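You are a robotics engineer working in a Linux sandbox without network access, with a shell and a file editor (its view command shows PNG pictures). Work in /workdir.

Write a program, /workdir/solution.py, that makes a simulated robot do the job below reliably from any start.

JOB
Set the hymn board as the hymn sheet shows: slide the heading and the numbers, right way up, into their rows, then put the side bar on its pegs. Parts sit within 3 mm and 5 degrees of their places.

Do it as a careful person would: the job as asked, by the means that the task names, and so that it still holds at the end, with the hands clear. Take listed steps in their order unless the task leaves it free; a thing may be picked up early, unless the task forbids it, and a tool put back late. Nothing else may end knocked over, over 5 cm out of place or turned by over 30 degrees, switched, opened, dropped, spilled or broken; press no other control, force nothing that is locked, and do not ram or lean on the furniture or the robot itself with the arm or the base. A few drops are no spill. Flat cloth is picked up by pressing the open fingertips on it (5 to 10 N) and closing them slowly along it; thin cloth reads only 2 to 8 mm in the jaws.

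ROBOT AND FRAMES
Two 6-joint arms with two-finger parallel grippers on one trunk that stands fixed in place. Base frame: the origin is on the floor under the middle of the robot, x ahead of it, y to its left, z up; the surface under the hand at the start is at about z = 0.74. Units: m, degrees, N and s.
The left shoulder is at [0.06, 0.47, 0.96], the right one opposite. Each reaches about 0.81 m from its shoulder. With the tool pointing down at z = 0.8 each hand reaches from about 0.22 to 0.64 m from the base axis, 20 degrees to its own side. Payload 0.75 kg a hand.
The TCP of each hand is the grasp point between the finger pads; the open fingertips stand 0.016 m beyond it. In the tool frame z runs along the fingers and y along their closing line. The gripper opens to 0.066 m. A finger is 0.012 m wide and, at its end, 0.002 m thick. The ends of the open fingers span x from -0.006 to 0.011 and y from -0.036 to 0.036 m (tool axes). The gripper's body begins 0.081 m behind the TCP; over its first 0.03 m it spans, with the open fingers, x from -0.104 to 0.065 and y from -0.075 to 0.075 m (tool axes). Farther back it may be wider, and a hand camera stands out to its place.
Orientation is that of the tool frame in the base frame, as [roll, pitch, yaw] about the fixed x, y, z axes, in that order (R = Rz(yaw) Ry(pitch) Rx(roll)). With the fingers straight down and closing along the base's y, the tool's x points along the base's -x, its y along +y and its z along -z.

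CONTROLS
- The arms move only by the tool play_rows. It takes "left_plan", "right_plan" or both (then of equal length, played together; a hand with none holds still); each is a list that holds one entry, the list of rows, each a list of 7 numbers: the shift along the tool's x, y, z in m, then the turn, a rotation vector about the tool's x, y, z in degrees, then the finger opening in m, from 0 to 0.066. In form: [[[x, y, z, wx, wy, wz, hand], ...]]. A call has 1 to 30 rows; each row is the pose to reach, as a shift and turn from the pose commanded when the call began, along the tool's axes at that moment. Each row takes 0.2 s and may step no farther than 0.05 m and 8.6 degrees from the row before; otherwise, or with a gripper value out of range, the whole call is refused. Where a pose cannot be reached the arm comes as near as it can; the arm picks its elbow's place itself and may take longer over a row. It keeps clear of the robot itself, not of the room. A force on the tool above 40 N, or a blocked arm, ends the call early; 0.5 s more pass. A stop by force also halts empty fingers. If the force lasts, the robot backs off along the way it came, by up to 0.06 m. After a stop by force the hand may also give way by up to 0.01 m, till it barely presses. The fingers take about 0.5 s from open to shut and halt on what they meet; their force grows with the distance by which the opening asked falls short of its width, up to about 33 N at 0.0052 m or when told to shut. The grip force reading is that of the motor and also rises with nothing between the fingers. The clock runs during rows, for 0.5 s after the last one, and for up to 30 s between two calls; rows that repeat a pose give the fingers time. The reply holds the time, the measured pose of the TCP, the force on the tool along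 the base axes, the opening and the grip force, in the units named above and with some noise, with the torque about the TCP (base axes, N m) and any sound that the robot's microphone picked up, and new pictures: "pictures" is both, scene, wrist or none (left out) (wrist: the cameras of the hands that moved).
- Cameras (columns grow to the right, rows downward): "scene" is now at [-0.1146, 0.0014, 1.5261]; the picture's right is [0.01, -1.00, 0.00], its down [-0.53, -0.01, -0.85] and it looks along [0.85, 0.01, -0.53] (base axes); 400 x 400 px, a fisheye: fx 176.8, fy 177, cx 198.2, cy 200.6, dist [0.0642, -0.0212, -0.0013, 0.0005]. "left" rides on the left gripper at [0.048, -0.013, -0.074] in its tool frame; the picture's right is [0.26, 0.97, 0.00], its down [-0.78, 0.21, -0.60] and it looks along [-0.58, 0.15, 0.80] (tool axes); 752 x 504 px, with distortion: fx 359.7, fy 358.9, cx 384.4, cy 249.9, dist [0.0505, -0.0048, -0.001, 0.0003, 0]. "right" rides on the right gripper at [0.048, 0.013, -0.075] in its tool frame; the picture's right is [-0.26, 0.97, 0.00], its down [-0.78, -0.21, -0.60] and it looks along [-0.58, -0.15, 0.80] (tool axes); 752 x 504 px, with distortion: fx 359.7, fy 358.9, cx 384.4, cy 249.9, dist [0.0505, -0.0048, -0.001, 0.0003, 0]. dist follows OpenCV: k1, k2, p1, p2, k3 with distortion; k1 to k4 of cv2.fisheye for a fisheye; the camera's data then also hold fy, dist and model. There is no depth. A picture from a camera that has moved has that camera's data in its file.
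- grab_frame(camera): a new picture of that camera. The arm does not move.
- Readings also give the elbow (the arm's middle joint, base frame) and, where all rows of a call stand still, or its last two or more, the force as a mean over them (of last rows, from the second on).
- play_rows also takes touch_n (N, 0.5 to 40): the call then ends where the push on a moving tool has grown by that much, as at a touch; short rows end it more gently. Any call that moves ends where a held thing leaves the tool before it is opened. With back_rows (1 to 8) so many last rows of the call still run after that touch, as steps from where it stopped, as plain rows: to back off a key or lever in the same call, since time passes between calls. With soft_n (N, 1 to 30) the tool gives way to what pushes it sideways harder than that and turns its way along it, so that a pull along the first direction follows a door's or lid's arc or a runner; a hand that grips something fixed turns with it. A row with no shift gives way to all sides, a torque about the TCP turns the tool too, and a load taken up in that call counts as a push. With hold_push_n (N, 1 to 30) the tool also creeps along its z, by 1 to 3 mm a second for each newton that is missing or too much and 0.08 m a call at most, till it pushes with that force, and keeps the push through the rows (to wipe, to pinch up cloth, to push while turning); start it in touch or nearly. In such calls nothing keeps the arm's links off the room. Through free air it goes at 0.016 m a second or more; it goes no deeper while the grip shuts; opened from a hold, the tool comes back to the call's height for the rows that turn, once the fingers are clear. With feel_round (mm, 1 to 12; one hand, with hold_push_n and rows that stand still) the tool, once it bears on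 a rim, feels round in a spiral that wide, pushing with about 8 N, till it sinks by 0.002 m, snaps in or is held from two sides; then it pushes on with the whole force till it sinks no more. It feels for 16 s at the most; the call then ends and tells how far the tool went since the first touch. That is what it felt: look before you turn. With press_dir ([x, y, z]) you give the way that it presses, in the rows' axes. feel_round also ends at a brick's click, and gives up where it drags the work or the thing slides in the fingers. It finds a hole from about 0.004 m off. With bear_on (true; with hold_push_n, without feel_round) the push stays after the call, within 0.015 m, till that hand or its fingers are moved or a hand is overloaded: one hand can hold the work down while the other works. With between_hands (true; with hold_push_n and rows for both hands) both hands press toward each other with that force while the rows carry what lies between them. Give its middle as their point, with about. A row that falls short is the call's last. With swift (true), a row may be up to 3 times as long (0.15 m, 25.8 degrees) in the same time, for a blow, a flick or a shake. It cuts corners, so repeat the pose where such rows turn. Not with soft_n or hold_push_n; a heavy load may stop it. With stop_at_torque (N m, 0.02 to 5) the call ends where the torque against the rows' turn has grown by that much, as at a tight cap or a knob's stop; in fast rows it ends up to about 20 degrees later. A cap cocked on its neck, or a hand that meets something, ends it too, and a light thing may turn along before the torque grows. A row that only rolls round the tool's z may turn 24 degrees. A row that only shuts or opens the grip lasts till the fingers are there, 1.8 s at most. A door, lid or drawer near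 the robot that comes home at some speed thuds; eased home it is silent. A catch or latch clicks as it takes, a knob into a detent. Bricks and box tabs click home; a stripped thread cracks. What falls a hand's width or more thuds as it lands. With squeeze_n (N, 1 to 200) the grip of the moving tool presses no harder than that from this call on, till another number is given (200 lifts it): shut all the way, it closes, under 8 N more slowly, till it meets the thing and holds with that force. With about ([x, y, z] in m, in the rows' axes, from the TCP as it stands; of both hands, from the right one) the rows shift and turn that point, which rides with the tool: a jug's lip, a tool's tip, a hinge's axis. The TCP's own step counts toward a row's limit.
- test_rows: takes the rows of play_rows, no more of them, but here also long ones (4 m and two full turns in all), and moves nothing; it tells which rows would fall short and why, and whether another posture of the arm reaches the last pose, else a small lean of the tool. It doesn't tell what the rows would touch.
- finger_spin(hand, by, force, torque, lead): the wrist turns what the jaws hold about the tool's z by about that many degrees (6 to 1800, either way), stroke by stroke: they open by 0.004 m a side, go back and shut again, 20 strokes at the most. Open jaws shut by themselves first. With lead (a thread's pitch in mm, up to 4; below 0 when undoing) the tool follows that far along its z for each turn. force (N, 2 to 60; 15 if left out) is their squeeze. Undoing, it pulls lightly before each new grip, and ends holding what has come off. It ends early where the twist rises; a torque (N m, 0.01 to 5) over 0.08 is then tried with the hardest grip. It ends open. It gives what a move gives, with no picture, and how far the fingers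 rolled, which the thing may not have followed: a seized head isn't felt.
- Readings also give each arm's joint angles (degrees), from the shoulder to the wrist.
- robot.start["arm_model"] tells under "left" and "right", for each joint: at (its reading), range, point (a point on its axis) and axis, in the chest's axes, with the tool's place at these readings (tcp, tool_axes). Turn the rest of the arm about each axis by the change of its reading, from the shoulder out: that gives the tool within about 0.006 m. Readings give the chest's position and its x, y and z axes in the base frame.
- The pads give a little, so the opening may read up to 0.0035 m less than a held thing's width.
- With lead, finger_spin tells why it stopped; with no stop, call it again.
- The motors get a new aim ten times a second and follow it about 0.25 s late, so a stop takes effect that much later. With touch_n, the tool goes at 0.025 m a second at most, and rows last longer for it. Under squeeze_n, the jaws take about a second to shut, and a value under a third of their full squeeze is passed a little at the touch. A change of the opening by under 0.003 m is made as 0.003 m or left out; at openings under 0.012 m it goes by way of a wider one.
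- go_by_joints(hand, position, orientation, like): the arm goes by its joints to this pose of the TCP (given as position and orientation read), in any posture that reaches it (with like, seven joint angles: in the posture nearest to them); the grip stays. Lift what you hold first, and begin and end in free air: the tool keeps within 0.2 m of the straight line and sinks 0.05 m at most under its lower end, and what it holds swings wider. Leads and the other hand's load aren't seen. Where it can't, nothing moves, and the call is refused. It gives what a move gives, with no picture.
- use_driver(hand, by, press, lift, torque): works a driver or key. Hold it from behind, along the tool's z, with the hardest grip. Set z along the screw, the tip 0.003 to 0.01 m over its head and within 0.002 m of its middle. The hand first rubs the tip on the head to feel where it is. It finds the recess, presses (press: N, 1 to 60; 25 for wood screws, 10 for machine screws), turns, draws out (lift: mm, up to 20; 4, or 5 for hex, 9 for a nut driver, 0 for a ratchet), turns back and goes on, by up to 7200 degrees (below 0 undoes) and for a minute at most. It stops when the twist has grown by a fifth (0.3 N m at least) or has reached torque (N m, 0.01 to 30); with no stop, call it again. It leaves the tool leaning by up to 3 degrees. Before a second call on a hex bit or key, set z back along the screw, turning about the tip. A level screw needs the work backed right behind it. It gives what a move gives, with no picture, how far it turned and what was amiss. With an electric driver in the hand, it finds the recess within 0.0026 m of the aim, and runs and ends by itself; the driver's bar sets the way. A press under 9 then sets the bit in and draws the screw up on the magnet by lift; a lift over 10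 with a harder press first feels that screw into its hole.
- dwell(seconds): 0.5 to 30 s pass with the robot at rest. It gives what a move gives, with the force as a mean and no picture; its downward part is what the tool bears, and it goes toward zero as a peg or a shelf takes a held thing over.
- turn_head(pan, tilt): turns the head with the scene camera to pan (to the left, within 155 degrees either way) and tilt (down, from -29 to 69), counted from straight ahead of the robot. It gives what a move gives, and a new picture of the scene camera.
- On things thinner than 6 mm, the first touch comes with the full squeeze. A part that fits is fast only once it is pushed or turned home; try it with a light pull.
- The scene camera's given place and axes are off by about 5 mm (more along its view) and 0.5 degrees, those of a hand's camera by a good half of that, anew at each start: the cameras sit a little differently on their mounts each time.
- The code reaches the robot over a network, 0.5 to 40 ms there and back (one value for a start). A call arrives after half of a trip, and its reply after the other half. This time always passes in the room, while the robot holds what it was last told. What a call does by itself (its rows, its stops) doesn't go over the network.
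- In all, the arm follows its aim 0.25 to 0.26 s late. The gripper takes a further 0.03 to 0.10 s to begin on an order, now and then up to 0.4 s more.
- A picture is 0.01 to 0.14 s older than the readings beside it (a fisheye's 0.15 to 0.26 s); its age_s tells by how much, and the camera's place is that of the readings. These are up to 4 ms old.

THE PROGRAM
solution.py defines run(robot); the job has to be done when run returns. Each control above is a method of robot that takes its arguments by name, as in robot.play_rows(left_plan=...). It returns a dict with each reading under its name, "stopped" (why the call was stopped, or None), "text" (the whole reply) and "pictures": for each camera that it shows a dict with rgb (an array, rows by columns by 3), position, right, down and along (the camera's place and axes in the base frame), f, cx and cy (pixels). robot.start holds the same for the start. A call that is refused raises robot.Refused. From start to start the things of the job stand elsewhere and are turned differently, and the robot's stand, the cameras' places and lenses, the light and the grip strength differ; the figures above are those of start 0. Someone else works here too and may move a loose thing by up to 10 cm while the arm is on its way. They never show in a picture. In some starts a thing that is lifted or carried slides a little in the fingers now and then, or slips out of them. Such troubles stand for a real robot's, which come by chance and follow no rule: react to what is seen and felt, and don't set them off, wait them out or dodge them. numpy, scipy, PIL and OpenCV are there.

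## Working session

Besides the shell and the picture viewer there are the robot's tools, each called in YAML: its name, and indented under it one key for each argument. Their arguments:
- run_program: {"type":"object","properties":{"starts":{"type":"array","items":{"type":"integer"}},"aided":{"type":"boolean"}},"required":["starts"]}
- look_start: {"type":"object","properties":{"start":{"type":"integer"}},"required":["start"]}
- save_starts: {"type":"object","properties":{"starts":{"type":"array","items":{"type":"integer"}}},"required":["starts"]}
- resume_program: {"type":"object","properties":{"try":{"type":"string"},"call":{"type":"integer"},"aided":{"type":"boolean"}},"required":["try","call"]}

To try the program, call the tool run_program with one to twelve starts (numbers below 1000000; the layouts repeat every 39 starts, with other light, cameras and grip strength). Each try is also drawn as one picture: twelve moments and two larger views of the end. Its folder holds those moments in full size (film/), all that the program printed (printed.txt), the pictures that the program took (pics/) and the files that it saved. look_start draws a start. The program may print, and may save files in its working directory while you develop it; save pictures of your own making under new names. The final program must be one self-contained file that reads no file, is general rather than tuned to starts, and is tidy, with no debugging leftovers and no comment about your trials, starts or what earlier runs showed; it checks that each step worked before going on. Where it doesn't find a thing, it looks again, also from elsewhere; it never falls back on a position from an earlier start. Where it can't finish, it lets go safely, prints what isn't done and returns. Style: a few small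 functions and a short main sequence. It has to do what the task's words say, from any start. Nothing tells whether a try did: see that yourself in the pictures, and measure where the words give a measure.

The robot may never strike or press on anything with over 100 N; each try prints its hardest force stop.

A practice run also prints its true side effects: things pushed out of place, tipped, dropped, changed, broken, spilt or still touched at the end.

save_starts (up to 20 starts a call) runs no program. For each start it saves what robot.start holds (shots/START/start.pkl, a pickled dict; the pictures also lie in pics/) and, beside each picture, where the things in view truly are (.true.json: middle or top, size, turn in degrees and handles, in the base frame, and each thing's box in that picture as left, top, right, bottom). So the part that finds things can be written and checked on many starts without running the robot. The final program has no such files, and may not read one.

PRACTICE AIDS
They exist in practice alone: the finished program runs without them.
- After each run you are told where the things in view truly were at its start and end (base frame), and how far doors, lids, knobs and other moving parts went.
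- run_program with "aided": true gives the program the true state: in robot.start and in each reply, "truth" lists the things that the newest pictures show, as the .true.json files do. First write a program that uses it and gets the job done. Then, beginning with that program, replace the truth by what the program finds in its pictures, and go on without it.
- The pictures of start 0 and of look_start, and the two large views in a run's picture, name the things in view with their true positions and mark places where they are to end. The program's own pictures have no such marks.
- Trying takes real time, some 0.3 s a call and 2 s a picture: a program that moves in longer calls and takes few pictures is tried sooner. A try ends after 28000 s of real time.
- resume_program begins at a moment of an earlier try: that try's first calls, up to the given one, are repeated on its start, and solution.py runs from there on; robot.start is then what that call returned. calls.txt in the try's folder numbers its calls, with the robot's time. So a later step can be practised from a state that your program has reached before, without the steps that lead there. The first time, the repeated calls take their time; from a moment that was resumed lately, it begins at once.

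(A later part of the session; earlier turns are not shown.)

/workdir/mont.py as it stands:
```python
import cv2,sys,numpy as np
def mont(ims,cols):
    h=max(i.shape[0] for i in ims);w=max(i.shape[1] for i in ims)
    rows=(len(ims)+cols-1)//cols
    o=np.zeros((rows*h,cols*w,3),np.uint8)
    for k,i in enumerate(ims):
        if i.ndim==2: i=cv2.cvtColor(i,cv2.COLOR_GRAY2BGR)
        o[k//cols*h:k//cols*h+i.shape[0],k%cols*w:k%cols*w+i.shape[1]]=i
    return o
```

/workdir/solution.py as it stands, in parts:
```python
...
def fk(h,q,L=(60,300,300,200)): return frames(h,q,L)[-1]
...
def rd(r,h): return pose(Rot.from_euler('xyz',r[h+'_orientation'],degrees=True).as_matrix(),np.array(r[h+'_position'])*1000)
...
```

View /workdir/v/a.png

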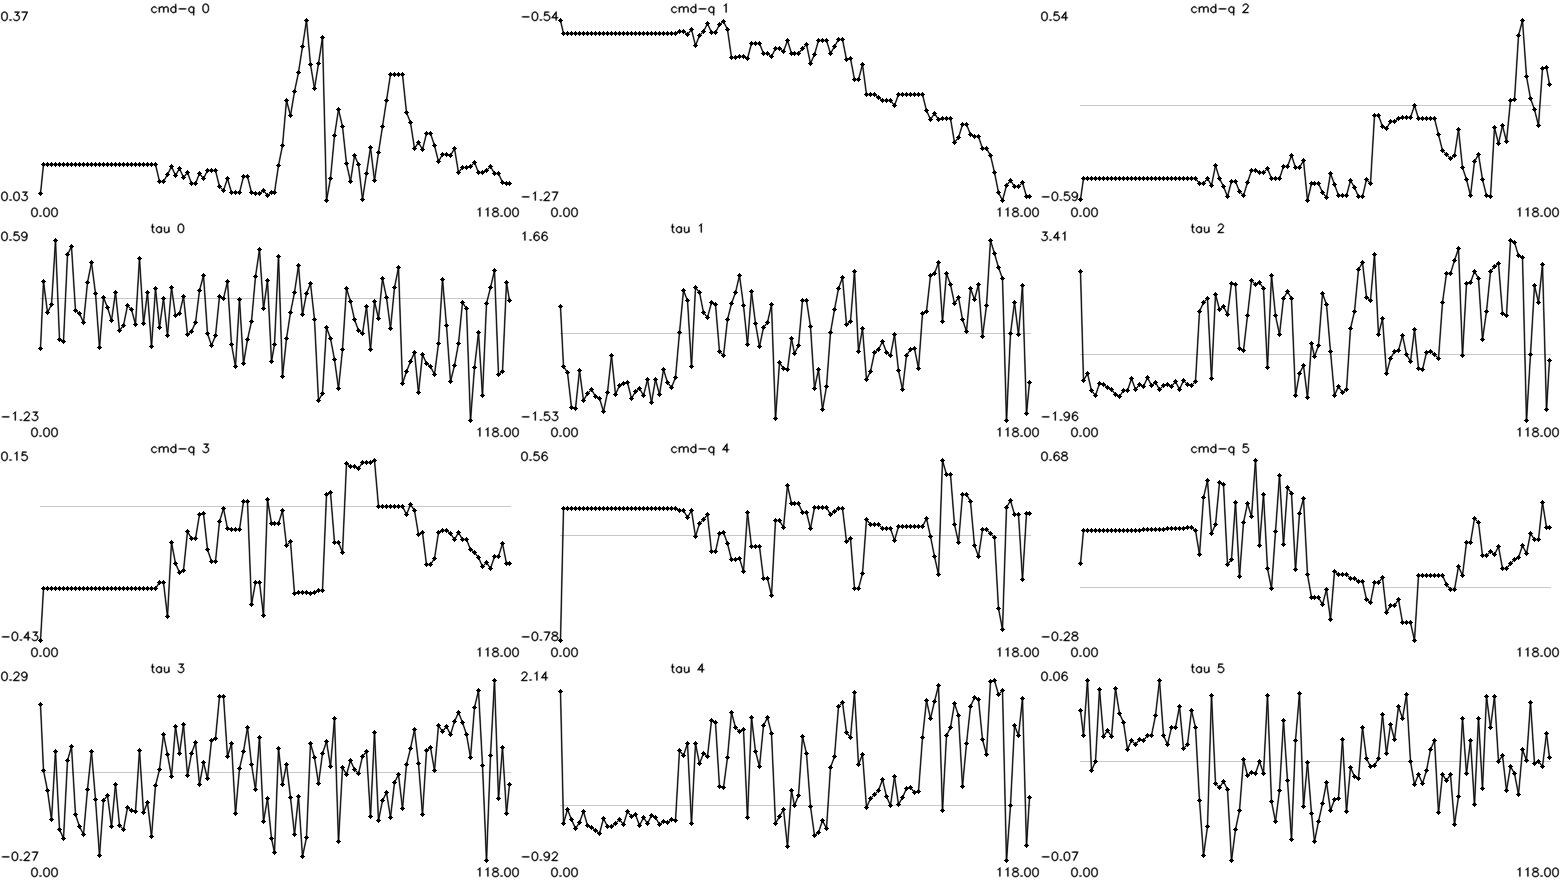

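```bash
mkdir -p /workdir/src; cd /workdir; cat > src/a_head.py <<'E'
"""Sets the hymn board from the hymn sheet and closes it with the side bar.

Lengths are in mm and angles in degrees; a pose is a 4 x 4 matrix in the base frame. In the frame
of the board and of every part, x runs to the reader's right, y to the top and z out of the face.
"""
import itertools

import cv2
import numpy as np
from scipy.optimize import least_squares, linear_sum_assignment
from scipy.spatial.transform import Rotation


class Trouble(Exception):
    """A step did not work."""


# ---------------------------------------------------------------- poses

def shift(x=0.0, y=0.0, z=0.0):
    pose = np.eye(4)
    pose[:3, 3] = x, y, z
    return pose


def turn(axis, angle):
    i, j = ("xyz".index(axis) + 1) % 3, ("xyz".index(axis) + 2) % 3
    pose = np.eye(4)
    pose[i, i] = pose[j, j] = np.cos(np.radians(angle))
    pose[j, i] = np.sin(np.radians(angle))
    pose[i, j] = -pose[j, i]
    return pose


def twist(six):
    """The pose for a shift and a rotation vector."""
    pose = shift(*six[:3])
    pose[:3, :3] = cv2.Rodrigues(np.radians(np.asarray(six[3:], float)))[0]
    return pose


def untwist(pose):
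    return np.r_[pose[:3, 3], Rotation.from_matrix(pose[:3, :3]).as_rotvec(degrees=True)]


def inv(pose):
    return np.linalg.inv(pose)


def apply(pose, points):
    return np.asarray(points, float) @ pose[:3, :3].T + pose[:3, 3]


def unit(vectors):
    return vectors / np.maximum(np.linalg.norm(vectors, axis=-1, keepdims=True), 1e-9)


def yaw_of(pose):
    return np.degrees(np.arctan2(pose[1, 0], pose[0, 0]))


def levelled(pose, z=None):
    return shift(*pose[:2, 3], pose[2, 3] if z is None else z) @ turn("z", yaw_of(pose))


def raised(pose, by):
    return shift(z=by) @ pose
E
cat > src/b_shapes.py <<'E'


# ---------------------------------------------------------------- shapes

TABLE, FLOOR, RAIL_TOP, LIP_TOP, BOARD_TOP = 740.0, 12.0, 16.0, 18.0, 27.0
PITCH, HOME, LIP_END, EDGE = 61.0, -59.0, 58.0, 108.0
RAILS = -173.7 + PITCH * np.arange(6)
ROWS = (RAILS[:-1] + PITCH / 2)[::-1]
BAR_SEAT = shift(83.5, RAILS.mean(), FLOOR)
PEG_SPAN = 1.5 * PITCH
TIP_Z, TIP_X = 16.2, (-1.8, 8.2)

BACKGROUND, PALE, BROWN, BLACK, GOLD, FINGER = range(6)
COLOURS = np.array([[165, 148, 115], [195, 135, 70], [85, 48, 36], [35, 35, 38], [205, 170, 70], [12, 12, 12]], float)
FACES = np.array([[0, 1, 3, 2], [4, 6, 7, 5], [0, 4, 5, 1], [2, 3, 7, 6], [0, 2, 6, 4], [1, 5, 7, 3]])


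def block(x, y, z, top_x=None, top_y=None):
    """The eight corners of a box, whose top may span other ranges than its foot."""
    xs, ys = (x, top_x or x), (y, top_y or y)
    return np.array([[xs[k][i], ys[k][j], z[k]] for i, j, k in itertools.product((0, 1), repeat=3)], float)


class Shape:
    """Convex blocks of known colours, with points along their edges and round marks on their faces."""

    def __init__(self, blocks, step, marks=()):
        self.tones = np.array([tone for tone, _ in blocks])
        self.corners = np.array([corners for _, corners in blocks])
        faces = self.corners[:, FACES]
        normals = unit(np.cross(faces[:, :, 2] - faces[:, :, 0], faces[:, :, 3] - faces[:, :, 1]))
        outward = faces.mean(2) - self.corners.mean(1)[:, None]
        self.normals = normals * np.sign((outward * normals).sum(-1))[..., None]
        self.offsets = (self.normals * faces.mean(2)).sum(-1)
        rows = []
        for number, corners in enumerate(self.corners):
            for a, b in itertools.combinations(range(8), 2):
                sides = [self.normals[number, f] for f in range(6) if a in FACES[f] and b in FACES[f]]
                count = round(np.linalg.norm(corners[b] - corners[a]) / step) if len(sides) == 2 else 0
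                rows += [np.r_[corners[a] + (corners[b] - corners[a]) * (k + 0.5) / count,
                               unit(corners[b] - corners[a]), sides[0], sides[1], number] for k in range(count)]
        rows = np.array(rows)
        self.points, self.tangents, self.side_a, self.side_b = np.split(rows[:, :12], 4, axis=1)
        self.owner = rows[:, 12].astype(int)
        self.marks = np.array(marks, float).reshape(-1, 11)

    def cast(self, eye, rays):
        """For each ray: how far along it the first block lies (in ray lengths), and which that is."""
        slope = np.einsum("bfk,rk->rbf", self.normals, rays)
        depth = (self.offsets - self.normals @ eye) / np.where(np.abs(slope) < 1e-9, 1e-9, slope)
        enter, leave = np.where(slope < 0, depth, -1e9).max(2), np.where(slope >= 0, depth, 1e9).min(2)
        enter = np.where((enter < leave) & (leave > 0), enter, np.inf)
        return enter.min(1), enter.argmin(1)


def mark(outline, z, inside, outside, step):
    """Edge points of a flat mark, given counter-clockwise: place, tangent, outward normal, colours."""
    rows = []
    for a, b in zip(np.array(outline, float), np.roll(outline, -1, axis=0)):
        count, (dx, dy) = max(1, round(np.linalg.norm(b - a) / step)), unit(b - a)
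        rows += [[*(a + (b - a) * (k + 0.5) / count), z, dx, dy, 0, dy, -dx, 0, inside, outside] for k in range(count)]
    return rows


def board_shape():
    low, high = RAILS[0] - 4, RAILS[-1] + 4
    gable = block((-EDGE, EDGE), (high, 177.5), (0, FLOOR))
    gable[[2, 3, 6, 7], 0] *= 0.001
    blocks = [(PALE, block((-EDGE, EDGE), (low, high), (0, FLOOR))), (PALE, gable),
              (BROWN, block((-EDGE, HOME), (low, high), (FLOOR, BOARD_TOP - 0.5)))]
    for y in RAILS:
        blocks += [(BROWN, block((HOME, EDGE), (y - 4, y + 4), (FLOOR, FLOOR + 2.7), top_y=(y - 3.8, y + 3.8))),
                   (BROWN, block((HOME, LIP_END), (max(y - 7, low), min(y + 7, high)), (FLOOR + 2.7, LIP_TOP)))]
    return Shape(blocks, 3.0)


def card_shape(width, line):
    gold = [(-line / 2, -20.5), (line / 2, -20.5), (line / 2, -17.5), (-line / 2, -17.5)]
    return Shape([(BLACK, block((-width / 2, width / 2), (-26, 26), (0, 3)))], 1.5, mark(gold, 3, GOLD, BLACK, 1.0))


def bar_shape():
    blocks = [(BROWN, block((-24.5, 24.5), (-156.5, 156.5), (4, 15)))]
    ring = 3.5 * np.array([[np.cos(a), np.sin(a)] for a in np.linspace(0, 2 * np.pi, 16, endpoint=False)])
    return Shape(blocks, 2.0, [row for y in (-PEG_SPAN, PEG_SPAN) for row in mark(ring + [0, y], 15, FINGER, BROWN, 1.5)])


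def finger_pair(opening, spans):
    """The blocks of both fingers; each span is given for the finger on the tool's +y side."""
    blocks = [block(*span) + [0, opening / 2, 0] for span in spans]
    return [(FINGER, corners * [1, side, 1]) for corners in blocks for side in (1, -1)]


def fingertips(opening):
    return Shape(finger_pair(opening, [((-12.1, 14.3), (2.9, 14.8), (-13.8, TIP_Z), TIP_X, (0.2, 1.95))]), 1.0)


def finger_cover(opening):
    """Blocks that hold the whole fingers, to tell what they hide from the hand's camera."""
    return Shape(finger_pair(opening, [((-31, 25), (3, 38), (-62, TIP_Z + 1), (-2.6, 9), (-0.5, 2.6)),
                                       ((-31, 29), (3, 50), (-70, -30), (-20, 24), (3, 42))]), 500.0)


BOARD, NUMBER, HEADING, BAR = board_shape(), card_shape(38, 18), card_shape(114, 52), bar_shape()
E
sed -i 's/        rows = np.array(rows)\n//' src/b_shapes.py; python3 - <<'E'
s=open('/workdir/src/b_shapes.py').read()
s=s.replace("        rows = np.array(rows)\n","        rows = np.array(rows).reshape(-1, 13)\n")
open('/workdir/src/b_shapes.py','w').write(s)
E
cat > src/c_see.py <<'E'


# ---------------------------------------------------------------- pictures

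def camera_pose(picture):
    pose = shift(*np.array(picture["position"]) * 1000)
    axes = np.array([picture["right"], picture["down"], picture["along"]]).T
    pose[:3, :3] = Rotation.from_matrix(axes).as_matrix()
    return pose


class Shot:
    """A picture, the pose of its camera and the things that are known to stand in its view."""

    def __init__(self, picture, pose, cover=()):
        self.lens, self.pose, self.cover = picture, pose, list(cover)
        self.image = cv2.GaussianBlur(picture["rgb"].astype(np.float32), (0, 0), 0.6)

    def project(self, points):
        local, lens = apply(inv(self.pose), points), self.lens
        x, y = np.moveaxis(local[..., :2] / np.maximum(local[..., 2:], 1e-3), -1, 0)
        square = x * x + y * y
        if lens["model"] == "fisheye":
            angle = np.arctan(np.sqrt(square))
            scale = angle * np.polyval([*lens["dist"][::-1], 1], angle ** 2) / np.sqrt(square + 1e-12)
            x, y = x * scale, y * scale
        else:
            k1, k2, p1, p2, k3 = lens["dist"]
            square = np.minimum(square, 3.0)
            scale = np.polyval([k3, k2, k1, 1], square)
            x, y = (x * scale + 2 * p1 * x * y + p2 * (square + 2 * x * x),
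                    y * scale + 2 * p2 * x * y + p1 * (square + 2 * y * y))
        return np.stack([lens["f"] * x + lens["cx"], lens["fy"] * y + lens["cy"]], -1)

    def in_view(self, points, cover=()):
        """Which points lie in the picture with nothing known in front of them."""
        pixels = self.project(points)
        seen = ((pixels > 4) & (pixels < np.array(self.image.shape[1::-1]) - 5)).all(-1)
        for shape, pose in self.cover + list(cover):
            eye = apply(inv(pose), self.pose[:3, 3])
            seen[seen] = shape.cast(eye, apply(inv(pose), points[seen]) - eye)[0] > 1
        return seen

    def sample(self, pixels):
        pixels = pixels.astype(np.float32)
        return cv2.remap(self.image, pixels[..., 0], pixels[..., 1], cv2.INTER_LINEAR)

    def flat_view(self, plane, half, step):
        """The picture on the xy plane of a pose: columns along its x, rows along its y."""
        x, y = np.meshgrid(*(np.arange(-h, h + step / 2, step) for h in half))
        points = apply(plane, np.stack([x, y, 0 * x], -1))
        return self.sample(self.project(points)), points


def visible_edges(shot, shape, pose, cover):
    """The shape's edge points that should show: place, normal in the picture, colour contrast."""
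    eye = apply(inv(pose), shot.pose[:3, 3])
    rays = shape.points - eye
    rim = np.flatnonzero(((shape.side_a * rays).sum(1) < 0) != ((shape.side_b * rays).sum(1) < 0))
    rim = rim[shot.in_view(apply(pose, shape.points[rim]))]
    outward = unit(np.cross(shape.tangents[rim], rays[rim]))
    outward *= np.sign((outward * (shape.side_a + shape.side_b)[rim]).sum(1))[:, None]
    pixel = outward * np.linalg.norm(rays[rim], axis=1, keepdims=True) / shot.lens["f"]
    hits = [shape.cast(eye, rays[rim] + pixel * across) for across in (-2, -0.2, 0.2, 2)]
    tones = [np.where(np.isinf(depth), BACKGROUND, shape.tones[number]) for depth, number in hits]
    clear = (hits[1][1] == shape.owner[rim]) & (tones[0] == tones[1]) & (tones[1] != tones[2]) & (tones[2] == tones[3])
    rows = np.c_[shape.points[rim], shape.tangents[rim], outward, tones[1], tones[2]][clear]
    rows = np.r_[rows, shape.marks]
    for across in (-0.8, 0.8):
        rows = rows[shot.in_view(apply(pose, rows[:, :3] + across * rows[:, 6:9]), cover)]
    here, ahead, outside = (shot.project(apply(pose, rows[:, :3] + 0.1 * by)) for by in (0, rows[:, 3:6], rows[:, 6:9]))
    normals = unit(ahead - here)[:, ::-1] * [1, -1]
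    normals *= np.sign((normals * (outside - here)).sum(1))[:, None]
    return rows[:, :3], normals, unit(COLOURS[rows[:, 10].astype(int)] - COLOURS[rows[:, 9].astype(int)])


def seek_edges(shot, pixels, normals, contrast, reach):
    """How far along each normal the picture shows an edge of that contrast, and whether it shows one."""
    steps = np.arange(-reach - 1, reach + 1.1, 0.5)
    lines = pixels[:, None] + steps[:, None] * normals[:, None]
    colours = sum(shot.sample(lines + along * normals[:, None, ::-1] * [1, -1]) for along in (-1.5, 0, 1.5)) / 3
    level = (colours * contrast[:, None]).sum(-1)
    rise, steps = (level[:, 3:] - level[:, :-3]) / 1.5, steps[:-3] + 0.75
    best = np.clip((rise * np.exp(-0.5 * (steps / reach) ** 2)).argmax(1), 1, len(steps) - 2)
    before, peak, after = (rise[np.arange(len(rise)), best + k] for k in (-1, 0, 1))
    found = (peak >= np.maximum(before, after)) & (peak > 4)
    return steps[best] + 0.25 * (before - after) / np.minimum(before - 2 * peak + after, -1e-6), found


class Fit:
    """A shape laid onto the edges of a picture, starting from a guess that is good to about `doubt`.

    pose: where it lies. share: the part of its visible edges that the picture bears out.
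    weight: the information matrix of the pose, for a twist in the shape's own frame.
    """

    def __init__(self, shot, shape, guess, doubt, reach, cover=()):
        self.pose, self.share, self.count, self.weight = guess, 0.0, 0, np.zeros((6, 6))
        prior = np.diag(1.0 / np.square(doubt))
        for reach in np.r_[np.geomspace(reach, 2.5, 2 + round(reach / 5)), 2.5]:
            points, normals, contrast = visible_edges(shot, shape, self.pose, cover)
            if len(points) < 20:
                self.share = 0.0
                return

            def across(pose):
                return (shot.project(apply(pose, points)) * normals).sum(1)

            gap, found = seek_edges(shot, shot.project(apply(self.pose, points)), normals, contrast, reach)
            edges = across(self.pose) + gap
            slopes = np.stack([across(self.pose @ twist(0.01 * e)) - across(self.pose) for e in np.eye(6)], 1) / 0.01
            for scale in (reach / 2, reach / 3, reach / 4, reach / 5):
                miss = edges - across(self.pose)
                trust = found / (1 + (miss / scale) ** 2) ** 1.5 / (scale ** 2 * 4)
                self.weight = slopes.T @ (slopes * trust[:, None])
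                pull = slopes.T @ (trust * miss) - prior @ untwist(inv(guess) @ self.pose)
                self.pose = self.pose @ twist(np.linalg.solve(self.weight + prior, pull))
            good = found & (np.abs(edges - across(self.pose)) < 1.0)
            self.share, self.count = good.mean(), good.sum()
E
cat > src/d_arm.py <<'E'


# ---------------------------------------------------------------- arms

UPPER_ARM, FOREARM, HAND, ELBOW_SET = np.hypot(60, 300), 300.0, 200.0, np.degrees(np.arctan2(60, 300))
DOWN = turn("x", 180)


def joint_frames(side, q):
    frames = [shift(60, 470 * side, 960) @ turn("z", -side * q[0])]
    for link in (turn("y", q[1]), shift(60, 0, 300) @ turn("y", q[2] - 90), turn("x", -side * q[3]),
                 shift(FOREARM) @ turn("y", q[4]), turn("x", -side * q[5]), shift(HAND) @ turn("y", 90)):
        frames.append(frames[-1] @ link)
    return frames


def forward(side, q):
    return joint_frames(side, q)[-1]


def inverse(side, pose):
    """The joint angles for a tool pose; beyond reach, those of the stretched arm."""
    wrist = apply(pose, [0, 0, -HAND]) - [60, 470 * side, 960]
    bend = np.arccos(min(1.0, (wrist @ wrist - UPPER_ARM ** 2 - FOREARM ** 2) / (2 * UPPER_ARM * FOREARM)))
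    shoulder = (np.arctan2(np.hypot(*wrist[:2]), wrist[2])
                - np.arctan2(FOREARM * np.sin(bend), UPPER_ARM + FOREARM * np.cos(bend)))
    q = np.degrees([-side * np.arctan2(wrist[1], wrist[0]), shoulder, bend]) + [0, -ELBOW_SET, ELBOW_SET]
    rest = turn("y", 90 - q[1] - q[2]) @ turn("z", side * q[0]) @ pose @ turn("y", -90)
    roll, pitch, spin = np.degrees([np.arctan2(rest[1, 0], -rest[2, 0]), np.arccos(np.clip(rest[0, 0], -1, 1)),
                                    np.arctan2(rest[0, 1], rest[0, 2])])
    return np.r_[q, -side * roll, pitch, -side * spin]


def gravity_load(side, q):
    """About how much the arm's own weight twists each joint, in N m."""
    frames = joint_frames(side, q)
    masses = [(1, apply(frames[1], [20, 0, 180]), 0.8), (2, apply(frames[2], [190, 0, 0]), 0.75),
              (5, apply(frames[6], [-10, 0, -100]), 0.8)]
    axes = [-side * frames[0][:3, 2], frames[1][:3, 1], frames[2][:3, 1],
            -side * frames[3][:3, 0], frames[4][:3, 1], -side * frames[5][:3, 0]]
    return np.array([sum(np.cross(at - frames[j][:3, 3], [0, 0, -0.00981 * kg]) @ axes[j]
                         for link, at, kg in masses if link >= j) for j in range(6)])


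def tool_angles(pose):
    return Rotation.from_matrix((pose @ DOWN)[:3, :3]).as_euler("ZYX", degrees=True)


def hand_pose(heading, lean):
    """A tool at the origin whose camera side faces `heading` and whose fingers lean that way by `lean`."""
    return turn("z", heading) @ turn("y", -lean) @ DOWN


class Arm:
    """One arm. It makes up for sag and friction in its joints and for the errors of their readings."""

    SAG = np.array([0, 0.14, 0.14, 0.15, 0.15, 0])
    FRICTION = np.array([0.15, 0.15, 0.1, 0.12, 0.12, 0.15])
    LOAD_FRICTION = np.array([0, 0.085, 0.08, 0.05, 0.05, 0])
    FINE = np.array([0.03, 0.04, 0.06, 0.1, 0.1, 0.2])

    def __init__(self, robot, name):
        self.robot, self.name, self.side = robot, name, 1 if name == "left" else -1
        self.error, self.drift, self.way, self.asked = np.zeros(6), np.zeros(6), np.zeros(6), 66.0
        self.note(robot.start)
        self.stated_mount = inv(forward(self.side, self.q)) @ camera_pose(robot.start["pictures"][name])
        self.mount, self.command = self.stated_mount, None

    def note(self, reply):
        pose = shift(*np.array(reply[self.name + "_position"]) * 1000)
        pose[:3, :3] = Rotation.from_euler("xyz", reply[self.name + "_orientation"], degrees=True).as_matrix()
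        self.q, self.opening = inverse(self.side, pose), reply[self.name + "_grip_width"] * 1000
        self.force = np.array(reply[self.name + "_contact_force"])

    @property
    def pose(self):
        return forward(self.side, self.q + self.error)

    def joints(self, pose):
        return inverse(self.side, pose) - self.error

    def reaches(self, pose):
        q = self.joints(pose)
        return 30 < q[2] < 150 and abs(q[3]) < 70 and 15 < q[4] < 120 and abs(q[5]) < 168

    def lead(self, q, way):
        """How far the command must lie ahead of each joint that moves the given way (-1, 0 or 1)."""
        load = gravity_load(self.side, q)
        return self.drift - self.SAG * load + way * (self.FRICTION + self.LOAD_FRICTION * np.abs(load))

    def sync(self):
        """Gives the arm its own place as an absolute command, from which later rows count."""
        self.command = forward(self.side, self.q + self.lead(self.q, 0))
        angles = Rotation.from_matrix(self.command[:3, :3]).as_euler("xyz", degrees=True)
        self.note(self.robot.go_by_joints(hand=self.name, position=(self.command[:3, 3] / 1000).tolist(),
                                          orientation=angles.tolist(), like=np.insert(self.q, 2, 0).tolist()))

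    def play(self, commands, **options):
        """Sends joint commands as rows."""
        for first in range(0, len(commands), 30):
            poses = [forward(self.side, q) for q in commands[first:first + 30]]
            rows = [[*(untwist(inv(self.command) @ pose) / [1000, 1000, 1000, 1, 1, 1]).tolist(), self.asked / 1000]
                    for pose in poses]
            reply = self.robot.play_rows(**{self.name + "_plan": [rows]}, pictures="none", **options)
            self.command = poses[-1]
            self.note(reply)
            if reply["stopped"]:
                self.sync()
                raise Trouble(f"the {self.name} arm was stopped: {reply['stopped']}")

    def follow(self, path):
        """Moves through joint angles, one set a row, and learns how far the joints trail their commands."""
        start, ways = self.q, []
        for number, q in enumerate(path):
            step = path[min(number + 1, len(path) - 1)] - (path[number - 1] if number else start)
            ways.append(np.where(np.abs(step) > 0.3 * self.FINE, np.sign(step), ways[-1] if ways else 0))
        self.play([q + self.lead(q, way) for q, way in zip(path, ways)] + [path[-1] + self.lead(path[-1], ways[-1])])
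        self.way = ways[-1]
        moved = self.way * (self.q - start) > 2 * self.FINE
        self.drift += 0.3 * moved * np.clip(path[-1] - self.q, -0.5, 0.5)

    def line(self, start, end, speed):
        """Joint angles along a straight, smoothly timed move; the wrist turns the way its range allows."""
        angles, goal = tool_angles(start), tool_angles(end)
        spin = self.joints(end) - self.joints(start)
        expected = self.side * (spin[5] - spin[0])
        goal[0] += 360 * round((expected - goal[0] + angles[0]) / 360)
        travel = end[:3, 3] - start[:3, 3]
        count = int(max(np.linalg.norm(travel) / speed * 5, np.abs(goal - angles).max() / 4.5, 2)) + 1
        path = []
        for part in (1 - np.cos(np.pi * np.arange(1, count + 1) / count)) / 2:
            pose = shift(*start[:3, 3] + part * travel)
            pose[:3, :3] = Rotation.from_euler("ZYX", angles + part * (goal - angles), degrees=True).as_matrix()
            path.append(self.joints(pose @ DOWN))
        return path

    def move(self, *poses, speed=110):
        corners = (self.pose,) + poses
        self.follow([q for start, end in zip(corners, corners[1:]) for q in self.line(start, end, speed)])

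    def settle(self, pose, within=(1, 1, 1), frame=np.eye(4), tries=8):
        """Nudges the fingertips to where `pose` has them, within so many mm along the axes of `frame`."""
        tip = [3, 0, TIP_Z]
        for _ in range(tries):
            miss = frame[:3, :3].T @ (apply(pose, tip) - apply(self.pose, tip))
            if (np.abs(miss) < within).all() and np.abs(untwist(inv(pose) @ self.pose)[3:]).max() < 0.6:
                return True
            goal = self.joints(pose)
            goal = np.where(np.abs(goal - self.q) > self.FINE, goal, self.q)
            self.follow([self.q + (goal - self.q) * part for part in (0.5, 1.0)])
        return False

    def grip(self, opening, **options):
        self.asked = opening
        self.play([inverse(self.side, self.command)] * 3, **options)

    def look(self):
        picture = self.robot.grab_frame(camera=self.name)["pictures"][self.name]
        self.q = inverse(self.side, camera_pose(picture) @ inv(self.stated_mount))
        return Shot(picture, self.pose @ self.mount, [(finger_cover(self.opening), self.pose)])
E
cat > build.sh <<'E'
#!/bin/bash
# usage: build.sh [extra files]
cd /workdir; cat src/[a-z]_*.py "$@" > solution.py; cat src/[a-z]_*.py > lib.py; python3 -c "import ast;ast.parse(open('solution.py').read())"
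E
chmod +x build.sh; ./build.sh; cat > t1.py <<'E'
from lib import *
import pickle,time,kin
from mont import mont
np.set_printoptions(suppress=True,linewidth=200,precision=2)
for side,h in((1,'left'),(-1,'right')):
    q=np.array([40,30,70,-12,60,-130.]); print(np.abs(forward(side,q)-kin.fk(h,q)).max(),inverse(side,forward(side,q)),gravity_load(side,q))
    print(inverse(side,shift(400,100,800)@hand_pose(10,0))-inverse(side,shift(400,100,800)@hand_pose(0,0)))
log=pickle.load(open('runs/005_start0/log.pkl','rb'))
he={'right':[0.66,-0.24,-4.81,-0.41,0.08,0.05],'left':[-1.13,-1.65,-9.16,0.07,-0.11,-0.05]}
dq={'right':[0,-0.27,0.42,1.42,-1.54,0.44],'left':[0,-0.37,0.12,0.08,-1.23,-1.44]}
def shot_of(l):
    h=l['h'];side=1 if h=='left' else -1
    X=inv(kin.rd(log[3 if h=='right' else 67]['r'],h))@camera_pose(log[3 if h=='right' else 67]['pic'])
    P=forward(side,inverse(side,camera_pose(l['pic'])@inv(X))+dq[h])
    return Shot(l['pic'],P@X@twist(he[h]),[(finger_cover(l['r'][h+'_grip_width']*1000),P)])
if __name__=='__main__':
  ims=[]
  for l in [l for l in log if l['tag']=='fing' and l['r'][l['h']+'_grip_width'] in(.038,0,.066)][:6]:
    s=shot_of(l); t=time.time(); f=Fit(s,BOARD,shift(448,61,740)@turn('z',-98),[5,5,2,1,1,2],10); print(f.share,f.count,untwist(f.pose),time.time()-t)
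    im=(255*(l['pic']['rgb'][:,:,::-1]/255.)**.6).astype(np.uint8)
    u,v=np.meshgrid(np.arange(0,752,6),np.arange(0,504,6)); d=l['pic']
    n=cv2.undistortPoints(np.stack([u,v],-1).reshape(-1,1,2).astype(float),np.array([[d['f'],0,d['cx']],[0,d['fy'],d['cy']],[0,0,1]]),np.array(d['dist']))[:,0]
    ok=s.in_view(apply(s.pose,np.c_[n,np.ones(len(n))]*300))
    for a,b in zip(u.ravel()[~ok],v.ravel()[~ok]): im[b:b+2,a:a+2]=(0,0,255)
    for p in s.project(apply(f.pose,visible_edges(s,BOARD,f.pose,[])[0])): cv2.circle(im,tuple(np.round(p).astype(int)),1,(0,255,0),-1)
    ims.append(cv2.resize(im,None,fx=.8,fy=.8,interpolation=cv2.INTER_AREA))
  cv2.imwrite('v/a.png',mont([ims[i] for i in(0,1,2,4)],2))
E
python3 t1.py
```

```text
0.0 [  40.   30.   70.  -12.   60. -130.] [ 0.    7.83  3.92  0.09  0.21 -0.01]
[ 0.  0.  0. -0. -0. 10.]
0.0 [  40.   30.   70.  -12.   60. -130.] [ 0.    7.83  3.92  0.09  0.21 -0.01]
[  0.   0.   0.  -0.   0. -10.]
0.8674157303370786 386 [447.67  64.66 740.35  -0.08   0.07 -97.48] 0.08665585517883301
0.8680981595092024 283 [447.9   64.72 740.18  -0.11  -0.09 -97.52] 0.06541895866394043
0.8436018957345972 178 [447.81  64.77 740.35   0.19   0.06 -97.42] 0.05136370658874512
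0.8434670116429496 652 [452.35  59.29 741.8   -0.07  -0.2  -98.09] 0.14037060737609863
0.8569131832797428 533 [452.56  59.05 741.57   0.06  -0.19 -98.08] 0.11353302001953125
0.908256880733945 297 [452.51  59.28 741.56  -0.13  -0.14 -98.07] 0.07213687896728516
```

View /workdir/v/a.png

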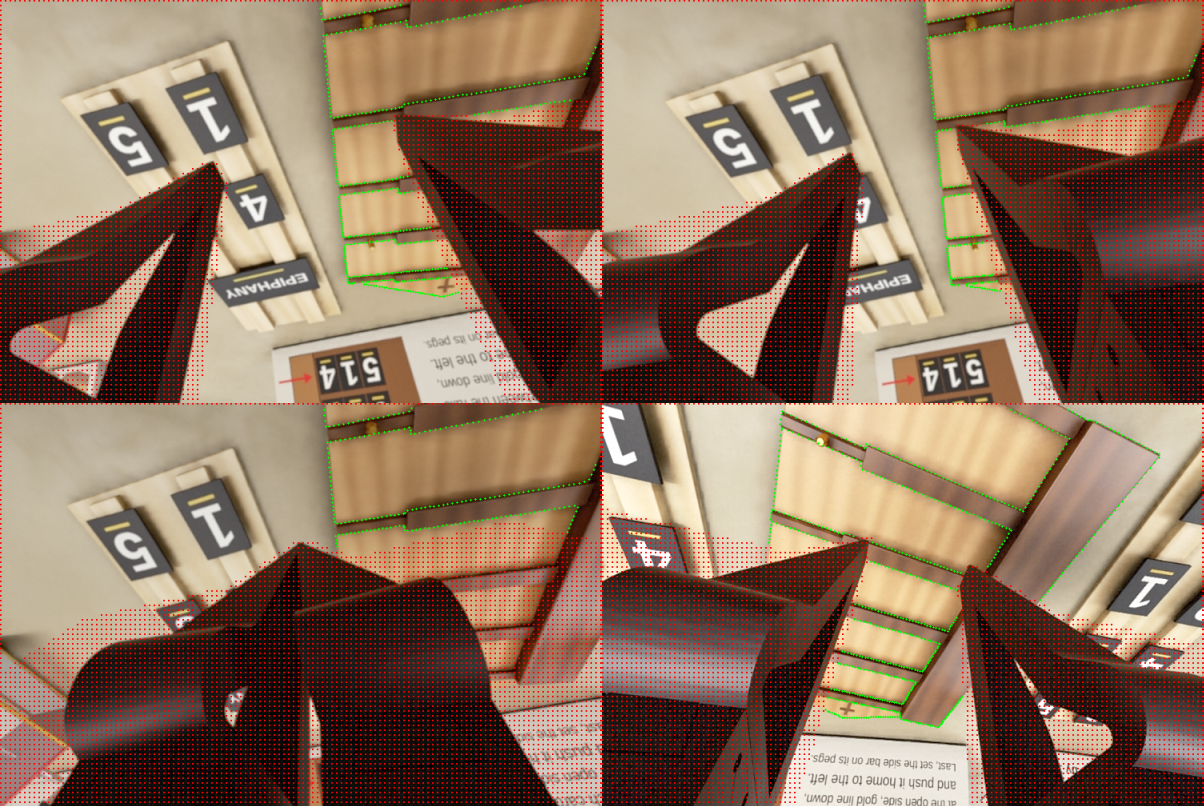

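```bash
cd /workdir && ls && cat build.sh && cat src/a_head.py src/b_shapes.py
```

```text
D.pkl
D2.pkl
ba.py
ba2.py
build.sh
cal.py
f2.py
fitboard.py
fitfing.py
geo.py
kin.py
lib.py
mont.py
pb.pkl
pf.pkl
pics
pl.py
runs
shots
solution.py
src
st.py
start0
t1.py
v
xlib.py
#!/bin/bash
# usage: build.sh [extra files]
cd /workdir; cat src/[a-z]_*.py "$@" > solution.py; cat src/[a-z]_*.py > lib.py; python3 -c "import ast;ast.parse(open('solution.py').read())"
"""Sets the hymn board from the hymn sheet and closes it with the side bar.

Lengths are in mm and angles in degrees; a pose is a 4 x 4 matrix in the base frame. In the frame
of the board and of every part, x runs to the reader's right, y to the top and z out of the face.
"""
import itertools

import cv2
import numpy as np
from scipy.optimize import least_squares, linear_sum_assignment
from scipy.spatial.transform import Rotation


class Trouble(Exception):
    """A step did not work."""


# ---------------------------------------------------------------- poses

def shift(x=0.0, y=0.0, z=0.0):
    pose = np.eye(4)
    pose[:3, 3] = x, y, z
    return pose


def turn(axis, angle):
    i, j = ("xyz".index(axis) + 1) % 3, ("xyz".index(axis) + 2) % 3
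    pose = np.eye(4)
    pose[i, i] = pose[j, j] = np.cos(np.radians(angle))
    pose[j, i] = np.sin(np.radians(angle))
    pose[i, j] = -pose[j, i]
    return pose


def twist(six):
    """The pose for a shift and a rotation vector."""
    pose = shift(*six[:3])
    pose[:3, :3] = cv2.Rodrigues(np.radians(np.asarray(six[3:], float)))[0]
    return pose


def untwist(pose):
    return np.r_[pose[:3, 3], Rotation.from_matrix(pose[:3, :3]).as_rotvec(degrees=True)]


def inv(pose):
    return np.linalg.inv(pose)


def apply(pose, points):
    return np.asarray(points, float) @ pose[:3, :3].T + pose[:3, 3]


def unit(vectors):
    return vectors / np.maximum(np.linalg.norm(vectors, axis=-1, keepdims=True), 1e-9)


def yaw_of(pose):
    return np.degrees(np.arctan2(pose[1, 0], pose[0, 0]))


def levelled(pose, z=None):
    return shift(*pose[:2, 3], pose[2, 3] if z is None else z) @ turn("z", yaw_of(pose))


def raised(pose, by):
    return shift(z=by) @ pose


# ---------------------------------------------------------------- shapes

TABLE, FLOOR, RAIL_TOP, LIP_TOP, BOARD_TOP = 740.0, 12.0, 16.0, 18.0, 27.0
PITCH, HOME, LIP_END, EDGE = 61.0, -59.0, 58.0, 108.0
RAILS = -173.7 + PITCH * np.arange(6)
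ROWS = (RAILS[:-1] + PITCH / 2)[::-1]
BAR_SEAT = shift(83.5, RAILS.mean(), FLOOR)
PEG_SPAN = 1.5 * PITCH
TIP_Z, TIP_X = 16.2, (-1.8, 8.2)

BACKGROUND, PALE, BROWN, BLACK, GOLD, FINGER = range(6)
COLOURS = np.array([[165, 148, 115], [195, 135, 70], [85, 48, 36], [35, 35, 38], [205, 170, 70], [12, 12, 12]], float)
FACES = np.array([[0, 1, 3, 2], [4, 6, 7, 5], [0, 4, 5, 1], [2, 3, 7, 6], [0, 2, 6, 4], [1, 5, 7, 3]])


def block(x, y, z, top_x=None, top_y=None):
    """The eight corners of a box, whose top may span other ranges than its foot."""
    xs, ys = (x, top_x or x), (y, top_y or y)
    return np.array([[xs[k][i], ys[k][j], z[k]] for i, j, k in itertools.product((0, 1), repeat=3)], float)


class Shape:
    """Convex blocks of known colours, with points along their edges and round marks on their faces."""

    def __init__(self, blocks, step, marks=()):
        self.tones = np.array([tone for tone, _ in blocks])
        self.corners = np.array([corners for _, corners in blocks])
        faces = self.corners[:, FACES]
        normals = unit(np.cross(faces[:, :, 2] - faces[:, :, 0], faces[:, :, 3] - faces[:, :, 1]))
        outward = faces.mean(2) - self.corners.mean(1)[:, None]
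        self.normals = normals * np.sign((outward * normals).sum(-1))[..., None]
        self.offsets = (self.normals * faces.mean(2)).sum(-1)
        rows = []
        for number, corners in enumerate(self.corners):
            for a, b in itertools.combinations(range(8), 2):
                sides = [self.normals[number, f] for f in range(6) if a in FACES[f] and b in FACES[f]]
                count = round(np.linalg.norm(corners[b] - corners[a]) / step) if len(sides) == 2 else 0
                rows += [np.r_[corners[a] + (corners[b] - corners[a]) * (k + 0.5) / count,
                               unit(corners[b] - corners[a]), sides[0], sides[1], number] for k in range(count)]
        rows = np.array(rows).reshape(-1, 13)
        self.points, self.tangents, self.side_a, self.side_b = np.split(rows[:, :12], 4, axis=1)
        self.owner = rows[:, 12].astype(int)
        self.marks = np.array(marks, float).reshape(-1, 11)

    def cast(self, eye, rays):
        """For each ray: how far along it the first block lies (in ray lengths), and which that is."""
        slope = np.einsum("bfk,rk->rbf", self.normals, rays)
        depth = (self.offsets - self.normals @ eye) / np.where(np.abs(slope) < 1e-9, 1e-9, slope)
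        enter, leave = np.where(slope < 0, depth, -1e9).max(2), np.where(slope >= 0, depth, 1e9).min(2)
        enter = np.where((enter < leave) & (leave > 0), enter, np.inf)
        return enter.min(1), enter.argmin(1)


def mark(outline, z, inside, outside, step):
    """Edge points of a flat mark, given counter-clockwise: place, tangent, outward normal, colours."""
    rows = []
    for a, b in zip(np.array(outline, float), np.roll(outline, -1, axis=0)):
        count, (dx, dy) = max(1, round(np.linalg.norm(b - a) / step)), unit(b - a)
        rows += [[*(a + (b - a) * (k + 0.5) / count), z, dx, dy, 0, dy, -dx, 0, inside, outside] for k in range(count)]
    return rows


def board_shape():
    low, high = RAILS[0] - 4, RAILS[-1] + 4
    gable = block((-EDGE, EDGE), (high, 177.5), (0, FLOOR))
    gable[[2, 3, 6, 7], 0] *= 0.001
    blocks = [(PALE, block((-EDGE, EDGE), (low, high), (0, FLOOR))), (PALE, gable),
              (BROWN, block((-EDGE, HOME), (low, high), (FLOOR, BOARD_TOP - 0.5)))]
    for y in RAILS:
        blocks += [(BROWN, block((HOME, EDGE), (y - 4, y + 4), (FLOOR, FLOOR + 2.7), top_y=(y - 3.8, y + 3.8))),
                   (BROWN, block((HOME, LIP_END), (max(y - 7, low), min(y + 7, high)), (FLOOR + 2.7, LIP_TOP)))]
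    return Shape(blocks, 3.0)


def card_shape(width, line):
    gold = [(-line / 2, -20.5), (line / 2, -20.5), (line / 2, -17.5), (-line / 2, -17.5)]
    return Shape([(BLACK, block((-width / 2, width / 2), (-26, 26), (0, 3)))], 1.5, mark(gold, 3, GOLD, BLACK, 1.0))


def bar_shape():
    blocks = [(BROWN, block((-24.5, 24.5), (-156.5, 156.5), (4, 15)))]
    ring = 3.5 * np.array([[np.cos(a), np.sin(a)] for a in np.linspace(0, 2 * np.pi, 16, endpoint=False)])
    return Shape(blocks, 2.0, [row for y in (-PEG_SPAN, PEG_SPAN) for row in mark(ring + [0, y], 15, FINGER, BROWN, 1.5)])


def finger_pair(opening, spans):
    """The blocks of both fingers; each span is given for the finger on the tool's +y side."""
    blocks = [block(*span) + [0, opening / 2, 0] for span in spans]
    return [(FINGER, corners * [1, side, 1]) for corners in blocks for side in (1, -1)]


def fingertips(opening):
    return Shape(finger_pair(opening, [((-12.1, 14.3), (2.9, 14.8), (-13.8, TIP_Z), TIP_X, (0.2, 1.95))]), 1.0)


def finger_cover(opening):
    """Blocks that hold the whole fingers, to tell what they hide from the hand's camera."""
    return Shape(finger_pair(opening, [((-31, 25), (3, 38), (-62, TIP_Z + 1), (-2.6, 9), (-0.5, 2.6)),
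                                       ((-31, 29), (3, 50), (-70, -30), (-20, 24), (3, 42))]), 500.0)


BOARD, NUMBER, HEADING, BAR = board_shape(), card_shape(38, 18), card_shape(114, 52), bar_shape()
```

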